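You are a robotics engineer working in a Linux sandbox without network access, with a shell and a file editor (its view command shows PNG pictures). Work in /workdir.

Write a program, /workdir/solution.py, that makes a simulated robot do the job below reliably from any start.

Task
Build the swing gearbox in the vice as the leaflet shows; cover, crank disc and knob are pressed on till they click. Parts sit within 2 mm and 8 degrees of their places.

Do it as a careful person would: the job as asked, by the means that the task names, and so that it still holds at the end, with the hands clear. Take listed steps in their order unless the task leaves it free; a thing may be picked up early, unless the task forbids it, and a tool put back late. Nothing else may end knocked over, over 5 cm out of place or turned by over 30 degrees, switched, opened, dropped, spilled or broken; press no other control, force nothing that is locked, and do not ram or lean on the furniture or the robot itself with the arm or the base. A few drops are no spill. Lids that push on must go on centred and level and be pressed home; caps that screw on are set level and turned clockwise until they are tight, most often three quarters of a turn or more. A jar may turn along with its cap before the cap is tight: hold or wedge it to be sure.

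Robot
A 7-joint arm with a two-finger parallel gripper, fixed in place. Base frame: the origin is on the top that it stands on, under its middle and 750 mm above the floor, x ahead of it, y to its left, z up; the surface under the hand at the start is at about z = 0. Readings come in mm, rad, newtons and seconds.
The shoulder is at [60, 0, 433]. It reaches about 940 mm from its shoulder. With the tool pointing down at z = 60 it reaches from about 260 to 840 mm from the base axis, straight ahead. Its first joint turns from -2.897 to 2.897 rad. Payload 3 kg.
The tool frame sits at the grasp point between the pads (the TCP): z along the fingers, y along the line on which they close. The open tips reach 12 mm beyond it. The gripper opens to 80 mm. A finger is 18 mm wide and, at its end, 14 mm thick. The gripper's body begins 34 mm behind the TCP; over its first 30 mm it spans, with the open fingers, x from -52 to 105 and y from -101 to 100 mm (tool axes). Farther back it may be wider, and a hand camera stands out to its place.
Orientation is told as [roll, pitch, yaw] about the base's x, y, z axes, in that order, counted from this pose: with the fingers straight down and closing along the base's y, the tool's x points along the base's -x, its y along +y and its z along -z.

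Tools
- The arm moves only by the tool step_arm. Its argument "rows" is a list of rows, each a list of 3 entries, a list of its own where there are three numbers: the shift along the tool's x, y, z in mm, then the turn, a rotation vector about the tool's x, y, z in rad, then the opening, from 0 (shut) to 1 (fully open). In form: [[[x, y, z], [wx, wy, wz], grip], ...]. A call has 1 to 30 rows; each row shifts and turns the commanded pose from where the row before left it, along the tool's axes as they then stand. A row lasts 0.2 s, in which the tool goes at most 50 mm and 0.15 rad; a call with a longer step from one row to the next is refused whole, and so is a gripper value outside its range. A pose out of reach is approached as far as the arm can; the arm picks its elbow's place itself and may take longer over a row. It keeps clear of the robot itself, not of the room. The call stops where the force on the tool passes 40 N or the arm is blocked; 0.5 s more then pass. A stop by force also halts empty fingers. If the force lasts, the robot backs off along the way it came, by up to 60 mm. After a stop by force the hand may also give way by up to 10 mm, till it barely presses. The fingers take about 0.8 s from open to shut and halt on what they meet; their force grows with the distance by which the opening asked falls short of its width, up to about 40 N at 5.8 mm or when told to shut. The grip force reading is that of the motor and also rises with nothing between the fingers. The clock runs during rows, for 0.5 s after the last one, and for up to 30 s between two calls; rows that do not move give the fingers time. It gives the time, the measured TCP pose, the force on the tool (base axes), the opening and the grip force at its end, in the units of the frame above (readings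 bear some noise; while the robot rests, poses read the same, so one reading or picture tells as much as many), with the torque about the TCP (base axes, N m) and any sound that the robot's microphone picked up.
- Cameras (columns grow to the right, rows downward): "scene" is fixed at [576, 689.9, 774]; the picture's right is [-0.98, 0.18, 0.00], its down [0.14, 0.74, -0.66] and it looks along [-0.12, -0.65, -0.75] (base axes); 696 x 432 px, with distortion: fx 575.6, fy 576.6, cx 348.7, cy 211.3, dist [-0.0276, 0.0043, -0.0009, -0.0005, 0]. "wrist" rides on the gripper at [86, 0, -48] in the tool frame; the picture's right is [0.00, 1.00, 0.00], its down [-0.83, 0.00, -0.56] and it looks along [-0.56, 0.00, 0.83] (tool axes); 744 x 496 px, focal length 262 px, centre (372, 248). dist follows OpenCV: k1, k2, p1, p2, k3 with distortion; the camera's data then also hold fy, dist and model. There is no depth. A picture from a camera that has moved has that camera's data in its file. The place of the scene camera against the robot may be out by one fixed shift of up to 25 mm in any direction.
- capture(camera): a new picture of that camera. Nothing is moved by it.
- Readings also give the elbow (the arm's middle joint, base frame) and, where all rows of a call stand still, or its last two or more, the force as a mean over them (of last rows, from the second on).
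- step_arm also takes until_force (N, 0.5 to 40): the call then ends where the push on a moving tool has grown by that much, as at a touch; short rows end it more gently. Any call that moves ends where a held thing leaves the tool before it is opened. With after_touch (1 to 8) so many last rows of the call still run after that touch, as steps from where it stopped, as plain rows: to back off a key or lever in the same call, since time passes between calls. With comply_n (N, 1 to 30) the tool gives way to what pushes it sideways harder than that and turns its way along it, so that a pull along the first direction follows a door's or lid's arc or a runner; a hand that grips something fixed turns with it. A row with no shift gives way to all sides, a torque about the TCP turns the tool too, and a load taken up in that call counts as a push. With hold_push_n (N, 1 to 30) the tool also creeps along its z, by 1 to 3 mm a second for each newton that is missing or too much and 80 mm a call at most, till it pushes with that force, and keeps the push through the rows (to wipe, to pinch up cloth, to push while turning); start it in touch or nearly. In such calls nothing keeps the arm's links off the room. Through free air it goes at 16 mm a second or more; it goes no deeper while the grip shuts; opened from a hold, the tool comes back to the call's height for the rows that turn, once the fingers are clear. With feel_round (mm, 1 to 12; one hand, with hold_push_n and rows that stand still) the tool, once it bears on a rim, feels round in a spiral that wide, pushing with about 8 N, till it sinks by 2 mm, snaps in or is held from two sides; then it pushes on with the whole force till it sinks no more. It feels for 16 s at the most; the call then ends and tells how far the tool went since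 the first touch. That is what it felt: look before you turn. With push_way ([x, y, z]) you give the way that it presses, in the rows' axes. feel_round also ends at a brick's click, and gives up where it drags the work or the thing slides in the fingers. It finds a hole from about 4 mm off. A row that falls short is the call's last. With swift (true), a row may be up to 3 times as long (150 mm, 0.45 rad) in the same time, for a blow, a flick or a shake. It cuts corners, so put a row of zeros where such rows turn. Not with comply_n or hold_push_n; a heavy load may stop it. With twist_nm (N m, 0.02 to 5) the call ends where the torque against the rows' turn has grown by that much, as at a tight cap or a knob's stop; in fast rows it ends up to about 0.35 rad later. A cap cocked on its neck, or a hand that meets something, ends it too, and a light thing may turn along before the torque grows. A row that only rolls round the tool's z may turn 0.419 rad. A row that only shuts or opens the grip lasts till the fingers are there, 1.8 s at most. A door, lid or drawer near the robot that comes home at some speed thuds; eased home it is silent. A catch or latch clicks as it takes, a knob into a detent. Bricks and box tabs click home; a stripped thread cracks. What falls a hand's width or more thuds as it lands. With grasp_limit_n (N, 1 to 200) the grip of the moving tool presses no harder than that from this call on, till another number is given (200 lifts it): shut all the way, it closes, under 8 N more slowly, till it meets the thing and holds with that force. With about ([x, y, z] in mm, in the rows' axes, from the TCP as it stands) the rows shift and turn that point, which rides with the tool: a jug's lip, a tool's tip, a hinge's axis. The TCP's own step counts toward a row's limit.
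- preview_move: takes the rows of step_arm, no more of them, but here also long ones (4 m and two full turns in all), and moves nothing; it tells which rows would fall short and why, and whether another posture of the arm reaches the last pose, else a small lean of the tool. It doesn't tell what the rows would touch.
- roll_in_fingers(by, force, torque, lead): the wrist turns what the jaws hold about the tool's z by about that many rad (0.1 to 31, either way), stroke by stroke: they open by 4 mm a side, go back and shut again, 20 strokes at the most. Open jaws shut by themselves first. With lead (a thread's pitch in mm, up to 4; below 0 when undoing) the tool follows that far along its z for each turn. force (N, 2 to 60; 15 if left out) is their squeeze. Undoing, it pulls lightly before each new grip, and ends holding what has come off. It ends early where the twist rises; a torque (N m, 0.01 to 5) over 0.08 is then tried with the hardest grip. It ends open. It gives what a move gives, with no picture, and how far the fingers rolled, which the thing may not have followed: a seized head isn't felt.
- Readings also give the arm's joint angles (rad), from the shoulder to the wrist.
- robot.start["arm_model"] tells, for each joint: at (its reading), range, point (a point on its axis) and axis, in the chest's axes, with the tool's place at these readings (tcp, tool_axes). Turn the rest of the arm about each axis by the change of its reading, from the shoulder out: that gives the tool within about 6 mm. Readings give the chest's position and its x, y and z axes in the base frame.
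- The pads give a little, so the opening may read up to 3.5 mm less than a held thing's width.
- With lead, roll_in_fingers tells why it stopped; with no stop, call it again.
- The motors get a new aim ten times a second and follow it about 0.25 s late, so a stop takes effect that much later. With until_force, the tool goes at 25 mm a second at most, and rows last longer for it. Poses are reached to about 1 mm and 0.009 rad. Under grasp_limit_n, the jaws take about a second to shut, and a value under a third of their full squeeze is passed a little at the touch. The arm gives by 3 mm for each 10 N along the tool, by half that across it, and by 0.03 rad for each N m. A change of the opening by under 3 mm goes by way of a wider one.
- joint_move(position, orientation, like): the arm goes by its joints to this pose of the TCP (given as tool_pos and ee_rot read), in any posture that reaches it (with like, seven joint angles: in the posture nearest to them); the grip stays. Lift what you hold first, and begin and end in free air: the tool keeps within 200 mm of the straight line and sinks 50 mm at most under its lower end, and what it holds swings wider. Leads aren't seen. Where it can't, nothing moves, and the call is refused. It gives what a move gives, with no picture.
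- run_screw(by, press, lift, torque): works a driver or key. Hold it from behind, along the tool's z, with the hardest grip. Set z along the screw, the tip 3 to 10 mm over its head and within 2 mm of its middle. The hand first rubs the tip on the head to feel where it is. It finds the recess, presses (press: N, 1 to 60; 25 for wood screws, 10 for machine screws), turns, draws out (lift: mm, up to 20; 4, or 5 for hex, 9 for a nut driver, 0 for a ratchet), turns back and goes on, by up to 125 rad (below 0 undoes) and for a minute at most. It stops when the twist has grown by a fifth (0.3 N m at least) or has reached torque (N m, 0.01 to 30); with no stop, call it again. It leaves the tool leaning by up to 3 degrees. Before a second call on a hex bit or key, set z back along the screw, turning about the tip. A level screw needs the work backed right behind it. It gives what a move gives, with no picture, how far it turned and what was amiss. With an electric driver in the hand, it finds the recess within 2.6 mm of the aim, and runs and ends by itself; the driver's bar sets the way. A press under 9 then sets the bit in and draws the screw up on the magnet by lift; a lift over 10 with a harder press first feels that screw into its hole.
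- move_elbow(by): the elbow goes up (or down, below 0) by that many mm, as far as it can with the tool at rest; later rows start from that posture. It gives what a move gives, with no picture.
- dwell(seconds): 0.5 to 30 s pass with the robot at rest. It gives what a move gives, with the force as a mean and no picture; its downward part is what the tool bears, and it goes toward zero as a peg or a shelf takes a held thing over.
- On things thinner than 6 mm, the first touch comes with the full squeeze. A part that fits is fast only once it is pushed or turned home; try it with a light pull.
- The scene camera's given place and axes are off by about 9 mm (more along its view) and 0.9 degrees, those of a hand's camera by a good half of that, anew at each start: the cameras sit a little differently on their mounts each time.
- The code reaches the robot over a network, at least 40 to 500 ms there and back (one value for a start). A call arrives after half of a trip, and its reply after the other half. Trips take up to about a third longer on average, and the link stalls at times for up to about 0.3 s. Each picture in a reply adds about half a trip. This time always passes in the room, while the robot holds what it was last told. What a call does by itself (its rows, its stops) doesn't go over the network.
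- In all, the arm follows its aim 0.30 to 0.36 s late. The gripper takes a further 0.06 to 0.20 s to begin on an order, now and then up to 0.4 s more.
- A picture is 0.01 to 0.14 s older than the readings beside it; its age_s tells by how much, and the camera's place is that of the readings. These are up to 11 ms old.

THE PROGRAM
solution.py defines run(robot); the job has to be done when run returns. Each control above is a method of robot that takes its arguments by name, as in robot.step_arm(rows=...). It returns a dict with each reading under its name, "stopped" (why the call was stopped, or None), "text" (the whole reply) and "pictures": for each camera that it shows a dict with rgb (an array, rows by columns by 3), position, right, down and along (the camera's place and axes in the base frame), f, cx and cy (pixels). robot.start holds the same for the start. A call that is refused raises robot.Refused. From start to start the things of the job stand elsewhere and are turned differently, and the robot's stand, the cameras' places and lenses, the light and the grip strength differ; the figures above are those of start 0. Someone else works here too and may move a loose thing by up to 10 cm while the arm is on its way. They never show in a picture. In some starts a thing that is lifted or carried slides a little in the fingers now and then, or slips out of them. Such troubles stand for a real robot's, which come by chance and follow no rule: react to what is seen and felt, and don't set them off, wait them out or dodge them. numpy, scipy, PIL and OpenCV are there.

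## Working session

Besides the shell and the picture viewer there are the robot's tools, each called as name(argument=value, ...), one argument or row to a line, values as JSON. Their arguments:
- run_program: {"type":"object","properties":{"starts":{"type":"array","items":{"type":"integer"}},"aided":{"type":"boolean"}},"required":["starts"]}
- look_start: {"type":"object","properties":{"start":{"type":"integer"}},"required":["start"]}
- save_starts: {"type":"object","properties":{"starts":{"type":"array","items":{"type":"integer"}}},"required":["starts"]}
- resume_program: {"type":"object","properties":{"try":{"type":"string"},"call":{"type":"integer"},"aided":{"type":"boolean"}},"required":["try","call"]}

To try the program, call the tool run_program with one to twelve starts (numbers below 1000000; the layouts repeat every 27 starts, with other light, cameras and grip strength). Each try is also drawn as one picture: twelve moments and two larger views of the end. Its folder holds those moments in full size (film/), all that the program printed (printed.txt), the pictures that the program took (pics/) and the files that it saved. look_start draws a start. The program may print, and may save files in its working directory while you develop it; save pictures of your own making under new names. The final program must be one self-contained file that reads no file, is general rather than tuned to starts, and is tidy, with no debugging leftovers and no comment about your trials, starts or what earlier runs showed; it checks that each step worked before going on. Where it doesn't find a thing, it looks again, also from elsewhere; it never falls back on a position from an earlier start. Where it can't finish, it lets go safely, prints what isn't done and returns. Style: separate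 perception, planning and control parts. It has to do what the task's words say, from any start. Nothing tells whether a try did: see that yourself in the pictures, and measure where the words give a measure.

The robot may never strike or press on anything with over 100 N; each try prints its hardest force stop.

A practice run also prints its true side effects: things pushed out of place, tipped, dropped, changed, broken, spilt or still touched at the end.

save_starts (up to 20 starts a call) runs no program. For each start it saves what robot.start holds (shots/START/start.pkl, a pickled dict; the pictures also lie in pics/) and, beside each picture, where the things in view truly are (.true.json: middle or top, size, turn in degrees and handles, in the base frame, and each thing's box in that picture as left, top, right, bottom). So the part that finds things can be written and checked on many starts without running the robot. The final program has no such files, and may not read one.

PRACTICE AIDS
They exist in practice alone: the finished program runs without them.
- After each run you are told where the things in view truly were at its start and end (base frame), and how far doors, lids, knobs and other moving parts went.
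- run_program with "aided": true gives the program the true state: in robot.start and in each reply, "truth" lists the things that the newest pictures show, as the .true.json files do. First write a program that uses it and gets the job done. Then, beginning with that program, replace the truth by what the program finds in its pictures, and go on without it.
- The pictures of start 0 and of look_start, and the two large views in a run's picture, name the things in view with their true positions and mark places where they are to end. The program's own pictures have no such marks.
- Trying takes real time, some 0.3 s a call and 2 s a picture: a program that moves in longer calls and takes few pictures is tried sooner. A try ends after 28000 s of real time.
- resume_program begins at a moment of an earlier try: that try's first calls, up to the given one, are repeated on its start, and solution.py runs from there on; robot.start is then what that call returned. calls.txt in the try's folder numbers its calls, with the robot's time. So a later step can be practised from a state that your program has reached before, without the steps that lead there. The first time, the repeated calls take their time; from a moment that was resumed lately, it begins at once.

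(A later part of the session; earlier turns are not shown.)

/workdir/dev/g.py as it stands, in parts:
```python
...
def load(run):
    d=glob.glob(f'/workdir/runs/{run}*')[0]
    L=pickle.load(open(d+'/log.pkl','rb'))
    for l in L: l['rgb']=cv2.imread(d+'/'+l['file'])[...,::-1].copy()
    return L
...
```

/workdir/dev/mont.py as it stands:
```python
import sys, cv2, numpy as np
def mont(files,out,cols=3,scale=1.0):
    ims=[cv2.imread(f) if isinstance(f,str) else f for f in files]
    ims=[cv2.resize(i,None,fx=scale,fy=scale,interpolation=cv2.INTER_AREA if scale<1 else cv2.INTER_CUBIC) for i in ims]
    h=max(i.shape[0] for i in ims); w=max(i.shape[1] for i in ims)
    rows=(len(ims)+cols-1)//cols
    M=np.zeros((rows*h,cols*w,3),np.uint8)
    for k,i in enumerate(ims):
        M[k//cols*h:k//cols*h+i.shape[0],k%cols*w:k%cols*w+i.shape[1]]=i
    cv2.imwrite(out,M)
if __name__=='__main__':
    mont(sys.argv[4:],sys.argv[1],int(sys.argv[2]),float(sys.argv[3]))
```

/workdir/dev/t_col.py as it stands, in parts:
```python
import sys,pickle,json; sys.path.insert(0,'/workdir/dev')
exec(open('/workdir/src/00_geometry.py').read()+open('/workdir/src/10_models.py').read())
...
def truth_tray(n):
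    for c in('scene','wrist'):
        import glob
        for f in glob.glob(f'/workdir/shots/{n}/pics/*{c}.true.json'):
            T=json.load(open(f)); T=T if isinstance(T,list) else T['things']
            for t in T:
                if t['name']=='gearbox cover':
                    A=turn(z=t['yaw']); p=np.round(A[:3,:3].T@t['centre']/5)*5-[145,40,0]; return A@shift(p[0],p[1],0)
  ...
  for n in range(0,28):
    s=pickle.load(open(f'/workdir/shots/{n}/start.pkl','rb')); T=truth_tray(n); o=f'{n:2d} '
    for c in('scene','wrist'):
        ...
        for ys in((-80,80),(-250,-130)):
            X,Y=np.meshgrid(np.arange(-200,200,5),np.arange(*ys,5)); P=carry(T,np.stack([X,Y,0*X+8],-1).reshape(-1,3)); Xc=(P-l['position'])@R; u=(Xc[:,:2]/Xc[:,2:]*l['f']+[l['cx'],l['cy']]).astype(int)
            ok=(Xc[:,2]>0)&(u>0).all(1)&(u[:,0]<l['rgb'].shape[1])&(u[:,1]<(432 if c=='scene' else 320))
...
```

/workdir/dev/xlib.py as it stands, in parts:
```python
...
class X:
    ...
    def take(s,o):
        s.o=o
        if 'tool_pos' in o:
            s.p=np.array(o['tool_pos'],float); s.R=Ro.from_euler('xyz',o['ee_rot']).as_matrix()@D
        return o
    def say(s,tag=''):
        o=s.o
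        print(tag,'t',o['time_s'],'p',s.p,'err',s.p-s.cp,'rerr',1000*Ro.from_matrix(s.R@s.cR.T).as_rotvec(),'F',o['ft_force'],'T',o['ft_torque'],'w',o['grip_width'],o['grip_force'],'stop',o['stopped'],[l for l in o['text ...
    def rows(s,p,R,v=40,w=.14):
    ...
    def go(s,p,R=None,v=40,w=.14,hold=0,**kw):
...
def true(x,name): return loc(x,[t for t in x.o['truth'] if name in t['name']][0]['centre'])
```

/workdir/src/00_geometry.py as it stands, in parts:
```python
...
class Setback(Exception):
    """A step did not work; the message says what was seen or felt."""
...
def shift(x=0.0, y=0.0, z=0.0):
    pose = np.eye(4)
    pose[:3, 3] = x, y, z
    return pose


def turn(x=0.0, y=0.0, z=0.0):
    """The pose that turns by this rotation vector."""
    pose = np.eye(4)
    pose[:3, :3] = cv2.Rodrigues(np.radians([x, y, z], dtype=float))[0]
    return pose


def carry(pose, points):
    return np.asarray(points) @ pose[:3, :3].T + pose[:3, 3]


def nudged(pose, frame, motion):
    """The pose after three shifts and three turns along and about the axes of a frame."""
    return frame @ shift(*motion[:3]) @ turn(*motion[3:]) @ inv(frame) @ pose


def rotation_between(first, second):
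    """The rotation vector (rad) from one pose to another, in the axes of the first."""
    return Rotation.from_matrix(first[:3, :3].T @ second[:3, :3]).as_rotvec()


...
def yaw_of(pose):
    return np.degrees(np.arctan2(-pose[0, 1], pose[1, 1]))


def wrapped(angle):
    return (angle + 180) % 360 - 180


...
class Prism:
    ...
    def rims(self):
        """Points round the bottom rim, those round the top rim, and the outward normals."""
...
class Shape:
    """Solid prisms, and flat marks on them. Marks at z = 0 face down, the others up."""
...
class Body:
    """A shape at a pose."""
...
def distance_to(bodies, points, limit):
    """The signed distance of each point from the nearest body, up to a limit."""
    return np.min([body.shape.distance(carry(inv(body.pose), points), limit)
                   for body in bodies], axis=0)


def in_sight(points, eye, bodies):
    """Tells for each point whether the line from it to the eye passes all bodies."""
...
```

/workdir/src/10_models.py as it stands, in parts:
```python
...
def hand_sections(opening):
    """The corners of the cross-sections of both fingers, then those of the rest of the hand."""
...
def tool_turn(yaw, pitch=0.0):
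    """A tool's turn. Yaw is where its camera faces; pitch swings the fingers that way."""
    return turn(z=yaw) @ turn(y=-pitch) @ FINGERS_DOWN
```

View /workdir/v/a.png

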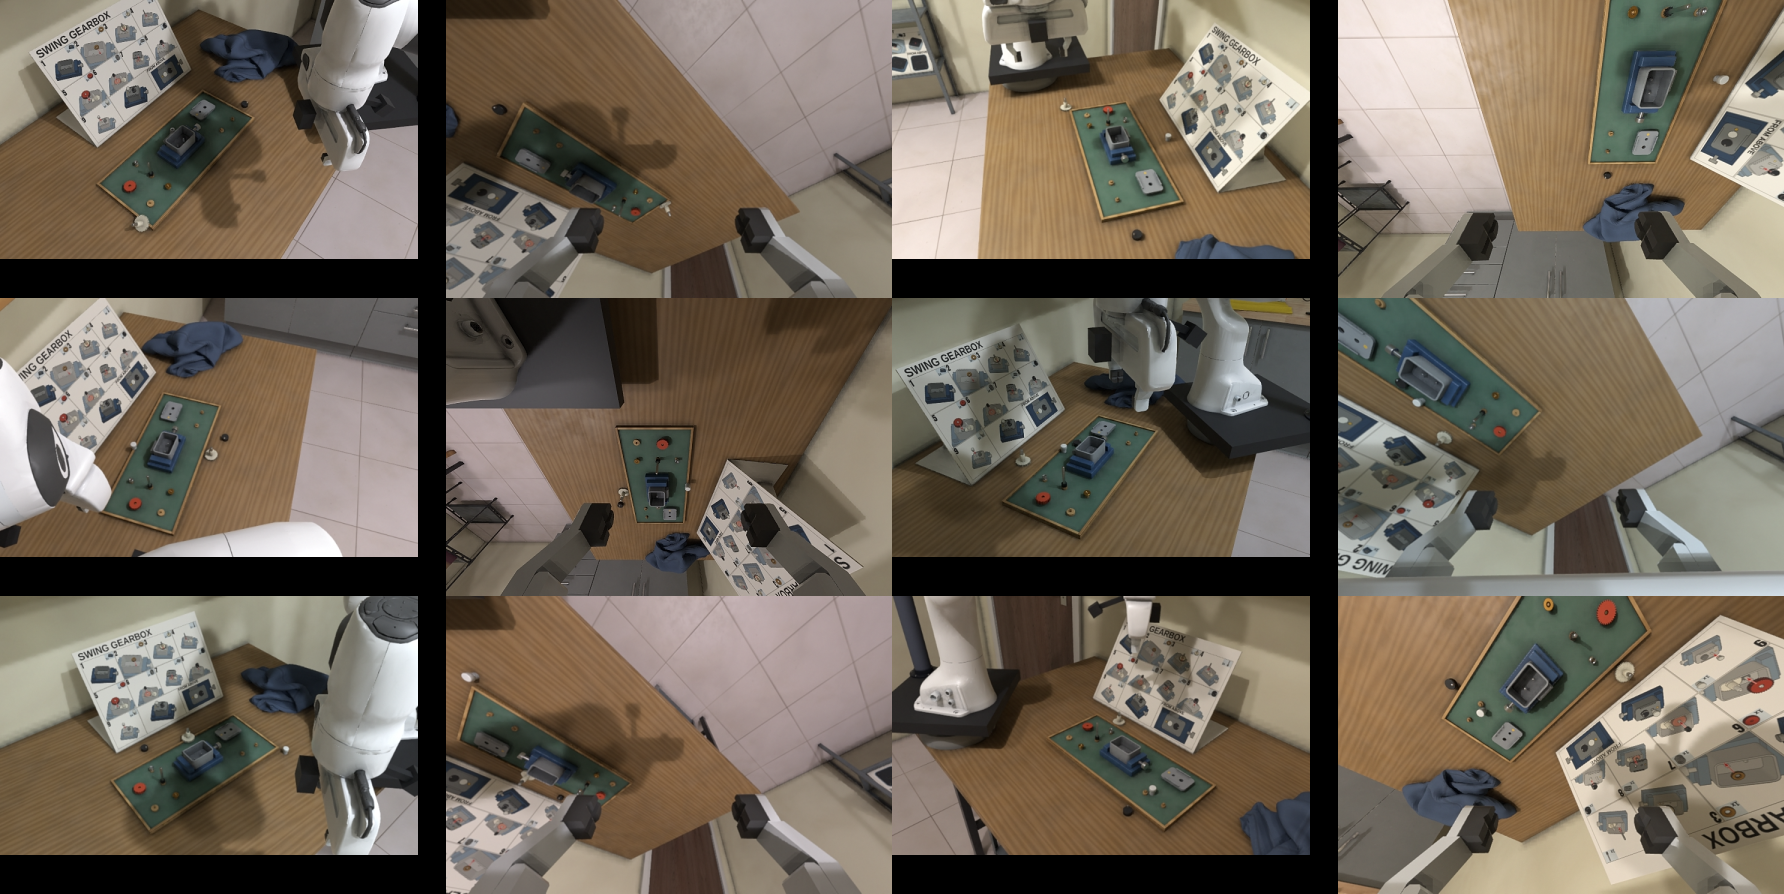

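```bash
cd /workdir && cat > src/20_views.py <<'E'
# ======================================================================================
# Perception
# ======================================================================================

@dataclass(frozen=True, eq=False)
class View:
    """A picture, as the logarithm of its colours, with the poses of its camera and the tool."""
    image: np.ndarray
    camera: np.ndarray
    focal: float
    centre: tuple
    tool: np.ndarray
    opening: float

    @classmethod
    def of(cls, picture, tool, opening):
        camera = shift(*picture['position'])
        axes = np.column_stack([picture[axis] for axis in ('right', 'down', 'along')])
        camera[:3, :3] = Rotation.from_matrix(axes).as_matrix()
        image = np.log(np.asarray(picture['rgb'], np.float32) + 10)
        centre = (picture['cx'] - 0.5, picture['cy'] - 0.5)
        return cls(image, camera, picture['f'], centre, tool, opening)

    def corrected(self, mount, cast):
        return replace(self, camera=self.camera @ mount, image=self.image - np.float32(cast))

    @property
    def eye(self):
        return self.camera[:3, 3]

    @cached_property
    def tones(self):
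        """Redness, blueness and brightness of each pixel."""
        red, green, blue = cv2.split(cv2.GaussianBlur(self.image, (0, 0), 0.6))
        return cv2.merge([red - green, blue - green, green])

    @cached_property
    def clear(self):
        """Tells for each pixel whether it is off the picture's border and off the hand."""
        mask = np.pad(np.ones(np.subtract(self.image.shape[:2], 4), np.uint8), 2)
        for stack in hand_sections(self.opening)[:3]:
            for piece in zip(stack, stack[1:]):
                corners = np.vstack(piece)
                fill_hull(mask, self.project(carry(self.tool, corners)), 0)
        return cv2.erode(mask, np.ones((7, 7), np.uint8))

    def project(self, points):
        """The pixels of these points; NaN for those behind the camera."""
        local = (points - self.eye) @ self.camera[:3, :3]
        depth = np.where(local[..., 2:] > 5, local[..., 2:], np.nan)
        return self.focal * local[..., :2] / depth + self.centre


def sample(image, pixels, method=cv2.INTER_NEAREST):
    """The image's values at a grid of pixels; zero outside it."""
    grid = np.nan_to_num(pixels, nan=-9).clip(-9, 9999).astype(np.float32)
    return cv2.remap(image, grid, None, method)


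def fill_hull(image, pixels, value):
    pixels = pixels[~np.isnan(pixels[:, 0])]
    if len(pixels):
        cv2.fillConvexPoly(image, cv2.convexHull(np.int32(16 * pixels)), value, shift=4)


# ---- The tray ------------------------------------------------------------------------

def find_tray(views, cell=4):
    """The rough pose of the tray, from its green floor amid the wood; None if it isn't seen."""
    xs, ys = np.arange(0, 1000, cell), np.arange(-700, 700, cell)
    ground = np.stack(np.broadcast_arrays(xs, ys[:, None], TRAY_FLOOR), -1)
    green, wood, red = np.zeros((3, len(ys), len(xs)), np.float32)
    for view in views:
        pixels = view.project(ground)
        redness, blueness, _ = cv2.split(sample(view.tones, pixels))
        seen = sample(view.clear, pixels) / len(views)
        green += seen * ((redness < -0.08) & (blueness < 0.02))
        wood += seen * (redness > 0.07)
        red += seen * (redness > 0.5)

    def match(yaw):
        window = np.zeros((2 * (250 // cell) + 1,) * 2, np.float32)
        corners = np.array(list(itertools.product((1, -1), repeat=2))) * TRAY_INSIDE
        fill_hull(window, corners @ turn(z=yaw)[:2, :2].T / cell + 250 // cell, 1)
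        _, score, _, (x, y) = cv2.minMaxLoc(cv2.filter2D(green - wood, -1, window / window.sum()))
        return score, yaw, xs[x], ys[y]

    def likeness(pose):
        """The wheel lies at one end of the tray, and the robot stands before it."""
        at_wheel = norm(ground - carry(pose, WHEEL.rack), axis=-1) < 55
        return min(red[at_wheel].sum() * cell ** 2 / 100, 2) + (inv(pose)[1, 3] < 0)

    _, rough, _, _ = max(map(match, range(0, 180, 6)))
    score, yaw, x, y = max(map(match, range(rough - 4, rough + 5)))
    if score < 0.15:
        return None
    return max((shift(x, y) @ turn(z=yaw + flip) for flip in (0, 180)), key=likeness)


# ---- Exact poses, from edges ---------------------------------------------------------

def outline(shape, eye):
    """Points on the edges that a shape shows to an eye in its frame, and the edges' directions."""
    edges = [(mark.rims[0], np.cross((0, 0, 1), mark.rims[2])) for mark in shape.marks]
    for solid in shape.solids if shape.outlined else ():
        bottom, top, normals = solid.rims
        along = np.cross((0, 0, 1), normals)
        side_shows = np.sum(np.cross(along, top - bottom) * (eye - top), axis=1) > 0
        for rim, face_shows in ((top, eye[2] > top[0, 2]), (bottom, eye[2] < bottom[0, 2])):
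            edges.append((rim[side_shows != face_shows], along[side_shows != face_shows]))
        for i in np.flatnonzero(side_shows != np.roll(side_shows, 1)):
            line = np.linspace(bottom[i], top[i], int(solid.half[2] * 1.3) + 2)[1:-1]
            edges.append((line, np.tile((0, 0, 1.0), (len(line), 1))))
    return [np.vstack(column) for column in zip(*edges)]


@dataclass
class Edges:
    """Points of a body's outline, where a view shows them, and how many were looked for."""
    points: np.ndarray
    pixels: np.ndarray
    normals: np.ndarray
    sought: int

    def misses(self, view, pose):
        return np.sum((view.project(carry(pose, self.points)) - self.pixels) * self.normals, 1)


def match_edges(view, body, scene, reach):
    """Looks across a body's outline, `reach` pixels to each side, for the sharpest change."""
    points, directions = outline(body.shape, carry(inv(body.pose), view.eye))
    placed = carry(body.pose, points)
    pixels = view.project(placed)
    along = view.project(carry(body.pose, points + 0.1 * directions)) - pixels
    shown = (sample(view.clear, pixels[None])[0] > 0) & in_sight(placed, view.eye, [body, *scene])
    points, pixels, along = points[shown], pixels[shown], along[shown]
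    if not shown.any():
        return Edges(points, pixels, along, 0)
    along /= norm(along, axis=1, keepdims=True) + 1e-9
    normals = along[:, ::-1] * (1, -1)
    offsets = np.arange(-reach - 1, reach + 1.01, 0.25)
    across = pixels[:, None] + offsets[:, None] * normals[:, None]
    profiles = np.mean([np.exp(sample(view.image, across + side * along[:, None], cv2.INTER_CUBIC))
                        for side in (-1, 0, 1)], axis=0)
    level = np.median(profiles, axis=(1, 2))[:, None]
    change = norm(profiles[:, 4:] - profiles[:, :-4], axis=2) / level
    before, here, after = change[:, :-2], change[:, 1:-1], change[:, 2:]
    offsets = offsets[3:-3]
    strength = here * (here > before) * (here >= after) * np.exp(-0.5 * (offsets / reach) ** 2)
    strength *= sample(view.clear, across[:, 3:-3])
    summits = offsets + 0.125 * (before - after) / np.minimum(before - 2 * here + after, -1e-6)
    pixels = pixels + summits[np.arange(len(pixels)), strength.argmax(1)][:, None] * normals
    found = strength.max(1) > 0.09
    return Edges(points[found], pixels[found], normals[found], len(points))


def fit_edges(views, bodies, scene, slack, reaches, mount_slack=0.0, axes=np.eye(4)):
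    """Moves the bodies, and perhaps the camera on its mount, until their outlines match.

    A slack tells how far each of the three shifts and turns (in `axes`) may plausibly go.
    Gives the moved bodies, the share of each one's outline that is seen, and the mount's pose.
    """
    slacks = np.array([*[slack] * len(bodies), np.broadcast_to(mount_slack, 6)], float)
    frames = [shift(*(body.middle - axes[:3, 3])) @ axes for body in bodies]
    pairs = list(itertools.product(range(len(bodies)), range(len(views))))

    def state(amounts):
        motions = slacks.copy()
        motions[slacks > 0] *= amounts
        mount = nudged(np.eye(4), np.eye(4), motions[-1])
        return ([body.at(nudged(body.pose, *how)) for body, *how in zip(bodies, frames, motions)],
                [replace(view, camera=view.camera @ mount) if slacks[-1].any() else view
                 for view in views], mount)

    def misses(amounts, edges):
        moved, seen, _ = state(amounts)
        return [each.misses(seen[v], moved[b].pose) for (b, v), each in zip(pairs, edges)]

    amounts = np.zeros(np.count_nonzero(slacks))
    for reach in reaches:
        moved, seen, _ = state(amounts)
        edges = [match_edges(seen[v], moved[b], [*scene, *moved], reach) for b, v in pairs]
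        amounts = least_squares(lambda x: np.concatenate([*misses(x, edges), 0.3 * x]), amounts,
                                loss='cauchy', f_scale=reach / 4, x_scale='jac', max_nfev=12).x
    close = np.reshape([np.sum(abs(miss) < 0.8) for miss in misses(amounts, edges)],
                       (len(bodies), -1))
    sought = np.reshape([each.sought for each in edges], close.shape)
    moved, _, mount = state(amounts)
    return moved, close.sum(1) / np.maximum(sought.sum(1), 10), mount


def calibrate(views, tray_pose):
    """The tray, the vice, and how the wrist camera sits on its mount; None if they don't match."""
    slack, mount_slack = (8, 8, 1, 0, 0, 2), (4, 4, 4, 0.6, 0.6, 0.6)
    fixtures = Body(Shape(TRAY.solids + VICE.solids, TRAY.marks + VICE.marks, False), tray_pose)
    [fixtures], _, rough = fit_edges(views, [fixtures], [], slack, (16, 10, 6, 4, 3), mount_slack)
    views = [view.corrected(rough, 0) for view in views]
    bodies = [Body(TRAY, fixtures.pose), Body(VICE, fixtures.pose),
              Body(COVER.shape, fixtures.pose @ shift(*COVER.rack))]
    (tray, vice, _), shares, fine = fit_edges(views, bodies, [], slack, (2, 2, 1.5), mount_slack)
    return (tray, vice, rough @ fine, shares) if min(shares[:2]) > 0.4 else None


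E
cat > src/30_motion.py <<'E'
# ======================================================================================
# Planning
# ======================================================================================

class Kinematics:
    """The arm's joints, from the model that the robot gives at the start."""

    def __init__(self, start):
        model = start['arm_model']
        chest = shift(*start['chest position'])
        chest[:3, :3] = np.transpose(start['chest axes'])
        self.home = np.array(model['at'])
        self.low, self.high = np.transpose(model['range'])
        self.points = carry(chest, model['point'])
        self.axes = np.array(model['axis']) @ chest[:3, :3].T
        self.axes /= norm(self.axes, axis=1, keepdims=True)
        self.tool = chest @ shift(*model['tcp'])
        tool_axes = chest[:3, :3] @ np.transpose(model['tool_axes'])
        self.tool[:3, :3] = Rotation.from_matrix(tool_axes).as_matrix()

    def forward(self, joints):
        """The tool's pose, a point on each joint's axis, and those axes."""
        links = np.tile(np.eye(4), (7, 1, 1))
        links[:, :3, :3] = Rotation.from_rotvec(self.axes * (joints - self.home)[:, None]).as_matrix()
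        links[:, :3, 3] = self.points - np.einsum('nij,nj->ni', links[:, :3, :3], self.points)
        links = np.array(list(itertools.accumulate(links, np.matmul)))
        points = np.einsum('nij,nj->ni', links[:, :3, :3], self.points) + links[:, :3, 3]
        return links[-1] @ self.tool, points, np.einsum('nij,nj->ni', links[:, :3, :3], self.axes)

    def solve(self, pose, joints):
        """The joints near these, with the same third joint, that reach the pose; or None."""
        joints, free = np.array(joints, float), [0, 1, 3, 4, 5, 6]
        for _ in range(30):
            tool, points, axes = self.forward(joints)
            error = np.r_[(pose - tool)[:3, 3] / 1000, tool[:3, :3] @ rotation_between(tool, pose)]
            if abs(error).max() < 1e-4:
                return joints
            jacobian = np.hstack([np.cross(axes, tool[:3, 3] - points) / 1000, axes])[free].T
            step = np.linalg.solve(jacobian.T @ jacobian + 1e-5 * np.eye(6), jacobian.T @ error)
            joints[free] += step * min(1, 0.5 / abs(step).max())
        return None

    def reach(self, pose, swivel):
        """The joints for a pose with the elbow up and swung aside by `swivel`; or None."""
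        bearing = np.arctan2(pose[1, 3], pose[0, 3])
        roll = bearing - np.radians(yaw_of(pose))
        joints = self.solve(pose, [bearing - swivel, 0.5, swivel, 2.1, 0, 0.7, roll])
        if joints is not None:
            middle = (self.low[6] + self.high[6]) / 2
            joints[6] = middle + np.radians(wrapped(np.degrees(joints[6] - middle)))
        return joints

    def spare(self, joints):
        """How far the joint that is nearest to its limit is from it."""
        return min((joints - self.low).min(), (self.high - joints).min())

    def balls(self, joints):
        """Centres and radii of balls that enclose the elbow, the forearm and the wrist."""
        _, p, a = self.forward(joints)
        balls = [(p[2], 62), (p[3] + 55 * a[3], 72), (p[3] - 55 * a[3], 72), (p[4], 64),
                 (p[6] - 150 * a[6], 58), (p[6] - 75 * a[6], 56)]
        balls += [(p[4] - back * a[4], 62) for back in (180, 240, 300)]
        balls += [(p[4] - back * a[4] + 72 * a[5], 57) for back in (0, 60, 120, 180)]
        return [np.array(column) for column in zip(*balls)]


def skin(stack, spacing):
    """Points all over a stack of four-cornered cross-sections."""
    def between(a, b):
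        return np.linspace(a, b, int(np.ceil(norm(b - a, axis=-1).max() / spacing)) + 1)
    face = between(between(*stack[0][:2]), between(*stack[0][:1:-1])).reshape(-1, 3)
    rings = np.vstack([between(a, b)[1:] for a, b in zip(stack, stack[1:])])
    return np.vstack([face] + [between(ring[i - 1], ring[i])[1:] for ring in rings for i in range(4)])


FINGER_SKIN = skin(hand_sections(0)[0], 2.5)
HAND_SKIN = np.vstack([skin(stack, 7) for stack in hand_sections(0)[2:]])
AMPLE = 12.0        # more room than this is never asked for
CRUISE = 135.0      # a height of the tool at which it clears the gearbox


def hand_room(tool, opening, scene):
    """The room between the hand and the scene; the hand's body is granted 3 mm extra."""
    finger = FINGER_SKIN + (0, opening / 2, 0)
    points = carry(tool, np.vstack([HAND_SKIN, finger, finger * (1, -1, 1)]))
    distances = distance_to(scene, points, AMPLE + 3)
    distances[:len(HAND_SKIN)] -= 3
    return distances.min()


class Router:
    """Finds postures and ways for the arm that keep it off the scene."""

    def __init__(self, kinematics):
        self.kinematics = kinematics

    def arm_room(self, joints, scene):
        centres, radii = self.kinematics.balls(joints)
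        return (distance_to(scene, centres, 150) - radii).min()

    def posture(self, tool, scene):
        """The most comfortable joints for a pose of the tool; None if there are none."""
        best, least = None, np.inf
        for swivel in (0, 0.3, -0.3, 0.6, -0.6, 0.9, -0.9, 1.2, -1.2):
            joints = self.kinematics.reach(tool, swivel) if abs(swivel) < least else None
            if joints is None:
                continue
            room, spare = self.arm_room(joints, scene), self.kinematics.spare(joints)
            cost = abs(swivel) + max(0, 60 - room) / 20 + 5 * max(0, 0.25 - spare)
            if room > AMPLE and spare > 0.1 and cost < least:
                best, least = joints, cost
        return best

    def route(self, joints, goal, opening, load, scene):
        """The stops (pose, joints) on a free way to the goal. `load`: held points, tool frame."""
        def room(posture):
            tool = self.kinematics.forward(posture)[0]
            carried = distance_to(scene, carry(tool, load), AMPLE).min(initial=AMPLE)
            return min(hand_room(tool, opening, scene), self.arm_room(posture, scene), carried)

        def free(first, last):
            needed = 0.8 * min(room(first), room(last)) - 0.3
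            postures = np.linspace(first, last, int(abs(last - first).max() / 0.04) + 3)
            return all(room(posture) > min(needed, needed / 0.8) for posture in postures[1:-1])

        def lifted(pose, height):
            return shift(z=max(0, height - pose[2, 3])) @ pose

        start = self.kinematics.forward(joints)[0]
        halfway = shift(*((start - goal)[:2, 3] / 2)) @ goal
        ways = [[]] + [way for height in (CRUISE, CRUISE + 35, CRUISE + 80) for way in (
            [lifted(start, height), lifted(goal, height)],
            [lifted(start, height), lifted(halfway, height), lifted(goal, height)],
            *([lifted(start, height), *(shift(*self.hub, height) @ upright(pose)
                                        for pose in (start, goal)), lifted(goal, height)],))]
        for way in ways:
            poses = [pose for pose in way if min(abs(pose - end).max() for end in (start, goal)) > 0.1]
            stops = [(pose, self.posture(pose, scene)) for pose in (*poses, goal)]
            postures = [joints] + [posture for _, posture in stops]
            if all(p is not None for p in postures) and all(map(free, postures, postures[1:])):
                return stops
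        raise Setback('there is no free way for the arm')


def upright(tool):
    return tool_turn(yaw_of(tool))


CAMERA = shift(86, 0, -49) @ turn(y=-34.2) @ turn(z=90)     # the wrist camera in the tool's frame


def survey_poses(router, tray, scene, spread=0.0):
    """Poses that show the whole workplace, turned in enough ways to calibrate the camera."""
    wishes = ((0, -60, 270, 270, -20), (40, 110, 240, 270, -10), (150, -30, 230, 165, -22),
              (-20, -90, 190, 90, 4), (-150, -30, 230, 15, -22))
    poses = []
    for x, y, z, yaw, pitch in wishes:
        eye = tray.pose @ shift(x * (1 + spread), y * (1 + spread), z)
        options = (eye @ turn(z=swing) @ tool_turn(yaw, pitch) @ shift(*-CAMERA[:3, 3])
                   for swing in (0, 15, -15, 30, -30, 50, -50))
        poses += itertools.islice((pose for pose in options
                                   if hand_room(pose, FULL_OPENING, scene) >= AMPLE
                                   and router.posture(pose, scene) is not None), 1)
    return sorted(poses, key=lambda pose: router.posture(pose, scene)[6])


def viewing_pose(router, target, tool, eyes, scene):
    """A pose not far from `tool` that shows a point from another side than these eyes did."""
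    def direction(eye):
        return (eye - target) / norm(eye - target)

    def cost(pose):
        ray = direction(carry(pose, CAMERA[:3, 3]))
        novelty = min([0.75] + [norm(ray - direction(eye)) for eye in eyes])
        way = norm((pose - tool)[:3, 3]) / 300 + norm(rotation_between(tool, pose)) / 2
        return way + pose[2, 3] / 40 - 8 * novelty

    options = [shift(*target[:2], height) @ tool_turn(yaw_of(tool) + swing) @ shift(*offset)
               for height in (100, 125, 160) for swing in range(0, 360, 30)
               for offset in ((15, 0), (-70, 95), (-70, -95), (-50, 45), (-50, -45), (-45, 0))]
    for pose in sorted(options, key=cost):
        if (in_sight(target[None], carry(pose, CAMERA[:3, 3]), scene)[0]
                and hand_room(pose, FULL_OPENING, scene) >= AMPLE
                and router.posture(pose, scene) is not None):
            return pose
    raise Setback('the camera cannot be brought near enough')


E
cat > src/40_arm.py <<'E'
# ======================================================================================
# Control
# ======================================================================================

class Arm:
    """Gives the robot its orders and keeps its latest readings."""

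    def __init__(self, robot):
        self.robot = robot
        self.readings = robot.start
        self.aim = self.tool
        self.grip = min(1.0, self.opening / FULL_OPENING)
        self.sounds = []

    @property
    def tool(self):
        pose = shift(*self.readings['tool_pos'])
        pose[:3, :3] = Rotation.from_euler('xyz', self.readings['ee_rot']).as_matrix()
        return pose @ FINGERS_DOWN

    @property
    def joints(self):
        return np.array(self.readings['joint angles'])

    @property
    def opening(self):
        return self.readings['grip_width']

    @property
    def force(self):
        return np.array(self.readings.get('mean force', self.readings['ft_force']))

    def view(self, camera):
        picture = self.robot.capture(camera=camera)['pictures'][camera]
        return View.of(picture, self.tool, self.opening)

    def jump(self, pose, joints):
        """Goes to a pose by the joints, which ends nearer to it than a straight move."""
        angles = Rotation.from_matrix((pose @ FINGERS_DOWN)[:3, :3]).as_euler('xyz')
        if self._order(self.robot.joint_move, pose, position=pose[:3, 3].tolist(),
                       orientation=angles.tolist(), like=joints.tolist()):
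            raise Setback(self.readings['stopped'])

    def slide(self, pose, step=15.0, touch=None):
        """Goes straight to a pose, or till the force has grown by `touch`: then gives True."""
        start, travel = self.aim, (pose - self.aim)[:3, 3]
        rotation = rotation_between(start, pose)
        count = int(np.clip(np.ceil(max(norm(travel) / step, norm(rotation) / 0.05)), 1, 30))
        rows = [[(travel @ (start @ turn(*np.degrees(rotation) * i / count))[:3, :3] / count).tolist(),
                 (rotation / count).tolist(), self.grip] for i in range(count)]
        guard = {'until_force': touch} if touch else {}
        stopped = self._order(self.robot.step_arm, pose, rows=rows, **guard)
        if stopped and 'as was asked' not in stopped:
            raise Setback(stopped)
        return bool(stopped)

    def set_opening(self, opening, squeeze=200.0):
        self.grip = min(1.0, opening / FULL_OPENING)
        rows = [[[0, 0, 0], [0, 0, 0], self.grip]] * 2
        if self._order(self.robot.step_arm, self.aim, rows=rows, grasp_limit_n=squeeze):
            raise Setback(self.readings['stopped'])

    def _order(self, control, aim, **arguments):
        """Runs one of the robot's controls; gives why it stopped early, or None."""
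        try:
            self.readings = control(**arguments)
        except self.robot.Refused as refusal:
            raise Setback(f'the robot refused a move: {refusal}') from refusal
        self.sounds += [line for line in self.readings['text'].splitlines() if 'heard:' in line]
        self.aim = self.tool if self.readings['stopped'] else aim
        return self.readings['stopped']


E
cat > dev/spy.py <<'E'


# ---- development only
import pickle as _pk, time as _time
np.set_printoptions(precision=2,suppress=True,linewidth=200)
class Spy:
    def __init__(s,robot):
        s.r=robot; s.start=robot.start; s.Refused=robot.Refused; s.log=[]; s.last=robot.start; s.tag=''; s.truth={}; s.n=0; s.note(robot.start); s.extra={}
    def note(s,o):
        for t in o.get('truth') or []: s.truth[t['name']]=dict(t,n=s.n)
    def __getattr__(s,name):
        def call(**kw):
            o=getattr(s.r,name)(**kw); s.n+=1; s.note(o)
            if name=='capture':
                pic=dict(o['pictures'][kw['camera']]); f=f'x{len(s.log):03d}.png'; cv2.imwrite(f,pic.pop('rgb')[...,::-1])
                s.log.append(dict(pic,file=f,tag=s.tag,n=s.n,truth=dict(s.truth),extra=dict(s.extra),read={k:v for k,v in s.last.items() if k not in('pictures','truth')})); _pk.dump(s.log,open('log.pkl','wb'))
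            else: s.last=o
            return o
        return call
    def tray(s):
        t=s.truth['gearbox tray']; A=turn(z=t['yaw']); p=np.round(A[:3,:3].T@t['centre']/5)*5; return A@shift(p[0],p[1],0)
E
cat > dev/lib.py <<'E'
import sys,pickle,json,glob,time,os; sys.path.insert(0,'/workdir/dev')
src=''.join(open(f).read() for f in sorted(glob.glob('/workdir/src/*.py')))
open(f'/tmp/sol_{os.getpid()}.py','w').write(src); exec(compile(src,f'/tmp/sol_{os.getpid()}.py','exec'))
from mont import mont
np.set_printoptions(precision=2,suppress=True,linewidth=200)
def shot(n): return pickle.load(open(f'/workdir/shots/{n}/start.pkl','rb'))
def things(n): return {t['name']:t for c in('scene','wrist') for t in json.load(open(f'/workdir/shots/{n%27}/pics/000_{c}.true.json'))['things']}
def truth_tray(n):
    t=things(n)['gearbox cover']; A=turn(z=t['yaw']); p=np.round(A[:3,:3].T@t['centre']/5)*5-[145,40,0]; return A@shift(p[0],p[1],0)
def toolof(r):
    pose=shift(*r['tool_pos']); pose[:3,:3]=Rotation.from_euler('xyz',r['ee_rot']).as_matrix(); return pose@FINGERS_DOWN
def getlog(d): 
    d=d if d.startswith('/') else '/workdir/runs/'+d
    L=pickle.load(open(d+'/log.pkl','rb'))
    for l in L: l['dir']=d
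    return L
def viewof(l): return View.of(dict(l,rgb=cv2.imread(l['dir']+'/'+l['file'])[...,::-1]),toolof(l['read']),l['read']['grip_width'])
def perr(T,P):
    E=inv(T)@P; return np.r_[E[:3,3],np.degrees(np.arctan2(E[1,0],E[0,0]))]
def draw(view,bodies,centre=None,half=None,size=400,scene=(),gamma=.7,text='',reach=None):
    im=(255*((np.exp(view.image)-10).clip(0,255)/255)**gamma).astype(np.uint8)[...,::-1]
    if centre is None: s=size/744; o=np.zeros(2); dims=(size,int(496*s))
    else:
        h=half*262/((centre-view.eye)@view.camera[:3,2]); s=size/2/h; o=np.nan_to_num(view.project(np.array(centre)))-h; dims=(size,size)
    im=cv2.warpAffine(im,np.float32([[s,0,-o[0]*s],[0,s,-o[1]*s]]),dims,flags=cv2.INTER_CUBIC)
    for b in bodies:
        P=carry(b.pose,outline(b.shape,carry(inv(b.pose),view.eye))[0]); P=P[in_sight(P,view.eye,[b,*scene])]
        for u in view.project(P):
            if np.isfinite(u).all(): cv2.circle(im,tuple(((u-o)*s*4).astype(int).tolist()),4,(0,0,255),-1,cv2.LINE_AA,2)
        if reach:
            for u in match_edges(view,b,scene,reach).pixels: cv2.circle(im,tuple(((u-o)*s*4).astype(int).tolist()),4,(255,255,0),-1,cv2.LINE_AA,2)
    cv2.putText(im,text,(3,14),0,.5,(0,255,255),1); return im
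E
cat > dev/t_tray.py <<'E'
from lib import *
for n in range(28):
    s=shot(n); t=time.time(); V=[View.of(s['pictures'][c],toolof(s),80) for c in('scene','wrist')]
    P=find_tray(V); t1=time.time()-t; T=truth_tray(n)
    K=Kinematics(s); R=Router(K); R.hub=carry(P,(0,-60,0))[:2]
    scene=[Body(ROOM,P),Body(TRAY,P),Body(VICE,P),Body(STAND,np.eye(4))]+[Body(LEAFLET,P@shift(x,150)@turn(x=62)) for x in(-120,120)]
    q=np.array(s['joint angles']); o=''; r0=R.arm_room(q,scene),hand_room(toolof(s),80,scene)
    try:
        for p in survey_poses(R,scene[1],scene):
            st=R.route(q,p,80,np.zeros((0,3)),scene); q=st[-1][1]; o+=f' {len(st)}:{q[2]:.1f},{q[6]:.1f},{R.arm_room(q,scene):.0f}'
    except Setback as e: o+=str(e)
    print(n,perr(T,P),'%.1f %.1f'%(t1,time.time()-t),np.array(r0),o)
E
python dev/t_tray.py
```

```text
0 [-0.63  3.7   0.   -0.  ] 0.2 0.5 [78. 12.]  1:0.0,-1.7,67 1:0.0,-1.0,78 1:0.0,-0.1,78 1:0.0,1.3,78 1:0.0,1.5,78
1 [-16.   9.   0.   0.] 0.2 0.6 [13.86 12.  ]  2:0.0,-1.4,78 1:0.3,-1.0,78 1:0.6,0.4,76 1:0.0,1.0,78 1:0.3,1.9,46
2 [-6.29  9.36  0.   -0.  ] 0.2 0.5 [78. 12.]  1:0.0,-1.7,70 1:0.0,-1.1,78 1:0.0,-0.1,78 1:0.0,1.3,78 1:0.0,1.6,78
3 [-5.38  9.36  0.   -0.  ] 0.2 0.5 [78. 12.]  1:0.0,-1.7,66 1:0.0,-1.0,78 1:0.0,-0.2,78 1:0.0,1.3,78 1:0.0,1.4,78
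4 [-4.  1.  0.  0.] 0.2 0.6 [ 6.76 12.  ]  2:0.0,-1.4,78 1:0.3,-1.0,78 1:0.6,0.4,76 1:0.0,1.0,78 1:0.3,1.9,45
5 [10.68  3.7   0.   -0.  ] 0.2 0.5 [31.84 12.  ]  1:0.0,-1.7,66 1:0.0,-1.0,78 1:0.0,-0.1,78 1:0.0,1.3,78 1:0.0,1.5,78
6 [-2. 11.  0.  2.] 0.2 1.1 [60.88 12.  ]  1:1.2,-3.4,78 3:0.0,-1.3,78 1:0.0,-1.2,57 1:0.3,0.3,57 1:0.0,1.0,78
7 [4. 9. 0. 1.] 0.2 0.5 [78. 12.]  1:0.0,-1.5,78 1:0.3,-1.0,78 1:0.6,0.4,78 1:0.0,1.0,78 1:0.3,1.9,47
8 [ 2. -5.  0.  0.] 0.2 0.5 [68.03 12.  ]  1:0.0,-1.8,76 1:0.0,-1.0,78 1:0.0,-0.2,78 1:0.0,1.2,78 1:0.0,1.3,78
9 [10.68  3.7   0.   -0.  ] 0.2 0.5 [10.85 12.  ]  1:0.0,-1.7,66 1:0.0,-1.0,78 1:0.0,-0.1,78 1:0.0,1.3,78 1:0.0,1.5,78
10 [ 2. -1.  0.  0.] 0.2 1.2 [ 3.1 12. ]  1:1.2,-3.4,78 3:0.0,-1.3,78 1:0.0,-1.2,57 1:0.3,0.3,57 1:0.0,1.0,78
11 [13.51  0.87  0.   -0.  ] 0.2 0.5 [59.51 12.  ]  1:0.0,-1.7,65 1:0.0,-1.0,78 1:0.0,-0.1,78 1:0.0,1.3,78 1:0.0,1.5,78
12 [-18.  -1.   0.   0.] 0.2 1.3 [ 5.04 12.  ]  1:1.2,-3.3,78 3:0.0,-1.2,78 1:0.0,-1.2,55 1:0.3,0.3,54 1:0.0,1.0,78
13 [ 2. -5.  0. -1.] 0.2 1.3 [11.94 12.  ]  2:1.2,-3.4,78 3:0.0,-1.3,78 1:0.0,-1.2,57 1:0.3,0.3,57 1:0.0,1.0,78
14 [6. 7. 0. 0.] 0.2 1.2 [-6.44 12.  ]  2:1.2,-3.4,78 3:0.0,-1.3,78 1:0.0,-1.2,60 1:0.3,0.3,60 1:0.0,1.0,78
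15 [ 9.68 17.84  0.   -0.  ] 0.2 0.6 [78. 12.]  1:0.0,-1.7,64 1:0.0,-0.9,78 1:0.0,-0.2,78 1:0.0,1.1,78 1:0.0,1.3,78
16 [-3.11  0.87  0.   -0.  ] 0.2 1.4 [25.21 12.  ]  1:1.2,-3.5,78 3:0.0,-1.3,78 1:0.3,-0.9,78 1:0.6,0.4,71 1:0.0,1.0,78
17 [10.  3.  0.  0.] 0.2 1.1 [30.48 12.  ]  1:1.2,-3.4,78 3:0.0,-1.3,78 1:0.0,-1.2,59 1:0.3,0.3,59 1:0.0,1.0,78
18 [-10.  15.   0.  -2.] 0.2 1.1 [ 8.21 12.  ]  1:1.2,-3.3,78 3:0.0,-1.3,78 1:0.0,-1.1,66 1:0.3,0.4,63 1:0.0,1.0,78
19 [10. -1.  0.  0.] 0.2 1.1 [-19.08  12.  ]  1:1.2,-3.4,78 3:0.0,-1.3,78 1:0.0,-1.2,57 1:0.3,0.3,58 1:0.0,1.0,78
20 [41.7  26.33  0.    3.  ] 0.2 0.7 [78. 12.]  1:0.0,-1.7,66 1:-0.9,-0.7,78 1:0.0,-0.2,78 1:0.0,0.8,78 1:0.0,1.2,78
21 [-2.55  6.53  0.   -0.  ] 0.2 0.5 [78. 12.]  1:0.0,-1.7,64 1:0.0,-1.0,78 1:0.0,-0.2,78 1:0.0,1.3,78 1:0.0,1.4,78
22 [ -5.94 -18.93   0.    -0.  ] 0.2 1.5 [-16.31  12.  ]  1:1.2,-3.5,78 3:0.0,-1.3,78 1:0.3,-1.0,75 1:0.6,0.4,63 1:0.0,0.9,78
23 [ 0. -3.  0.  0.] 0.2 0.5 [78. 12.]  1:0.0,-1.5,78 1:0.3,-1.0,78 1:0.6,0.4,75 1:0.0,1.0,78 1:0.3,1.9,44
24 [-34.  11.   0.   0.] 0.2 1.2 [32.41 12.  ]  1:1.2,-3.3,78 3:0.0,-1.2,78 1:0.0,-1.1,58 1:0.3,0.3,56 1:0.0,1.0,78
25 [-0.63  9.36  0.   -0.  ] 0.2 0.5 [78. 12.]  1:0.0,-1.7,70 1:0.0,-1.0,78 1:0.0,-0.1,78 1:0.0,1.3,78 1:0.0,1.5,78
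26 [-0.28  9.36  0.   -0.  ] 0.2 1.4 [78. 12.]  1:1.2,-3.4,78 3:0.0,-1.3,78 1:0.3,-0.9,78 1:0.6,0.4,75 1:0.0,1.0,78
27 [ 5.03  9.36  0.   -0.  ] 0.2 0.5 [32.09 12.  ]  1:0.0,-1.7,69 1:0.0,-1.0,78 1:0.0,-0.1,78 1:0.0,1.3,78 1:0.0,1.5,78
```

```bash
cd /workdir && python - <<'E'
s=open('src/30_motion.py').read()
s=s.replace('''    def posture(self, tool, scene):
        """The most comfortable joints for a pose of the tool; None if there are none."""
        best, least = None, np.inf
''','''    def posture(self, tool, scene, strain=0.8):
        """The most comfortable joints for a pose; None if all would strain the arm more."""
        best, least = None, strain
''')
s=s.replace("self.posture(pose, scene)) for pose in (*poses, goal)]","self.posture(pose, scene, np.inf)) for pose in (*poses, goal)]")
s=s.replace('''    def __init__(self, kinematics):
        self.kinematics = kinematics
''','''    def __init__(self, kinematics, tray):
        self.kinematics = kinematics
        self.hub = carry(tray.pose, (0, -70, 0))[:2]        # where the hand is free to turn
''')
open('src/30_motion.py','w').write(s)
E
cat > dev/collect.py <<'E'
def run(robot):
    spy=Spy(robot); arm=Arm(spy)
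    P=find_tray([View.of(robot.start['pictures'][c],arm.tool,80) for c in('scene','wrist')])
    def mk(P): return [Body(ROOM,P),Body(TRAY,P),Body(VICE,P),Body(STAND,np.eye(4))]+[Body(LEAFLET,P@shift(x,172)@turn(x=62)) for x in(-120,120)]
    scene=mk(P); R=Router(Kinematics(robot.start),scene[1])
    def go(p):
        for st in R.route(arm.joints,p,arm.opening,np.zeros((0,3)),scene): arm.jump(*st)
        print(arm.readings['time_s'],(arm.tool-p)[:3,3],arm.joints-st[1])
    V=[]; spy.tag='survey'
    for p in survey_poses(R,scene[1],scene): go(p); V.append(arm.view('wrist'))
    T=spy.tray(); scene=mk(T)
    for part in (GEAR,DISC,KNOB):
        c=np.array(spy.truth[part.name]['centre']); eyes=[]; spy.tag=part.name
        for i in range(3):
            go(viewing_pose(R,c,arm.tool,eyes,scene)); eyes.append(arm.view('wrist').eye)
        c=np.array(spy.truth[part.name]['centre']); w=part.grips[0].width+10
        for sw in (0,30,-30,60,-60,90,-90):
            p=shift(*c[:2],spy.truth[part.name]['foot_top_z'][1]+40)@tool_turn(yaw_of(arm.tool)+sw)
            if hand_room(p,w,scene+[Body(SHAFT.shape,T@shift(*SHAFT.rack))])>=10 and R.posture(p,scene) is not None:
                arm.set_opening(w); go(shift(z=50)@p); arm.slide(p); arm.view('wrist'); arm.slide(shift(z=50)@p); arm.set_opening(80); break
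E
cat src/*.py dev/spy.py dev/collect.py > solution.py
```

```text
(no output)
```

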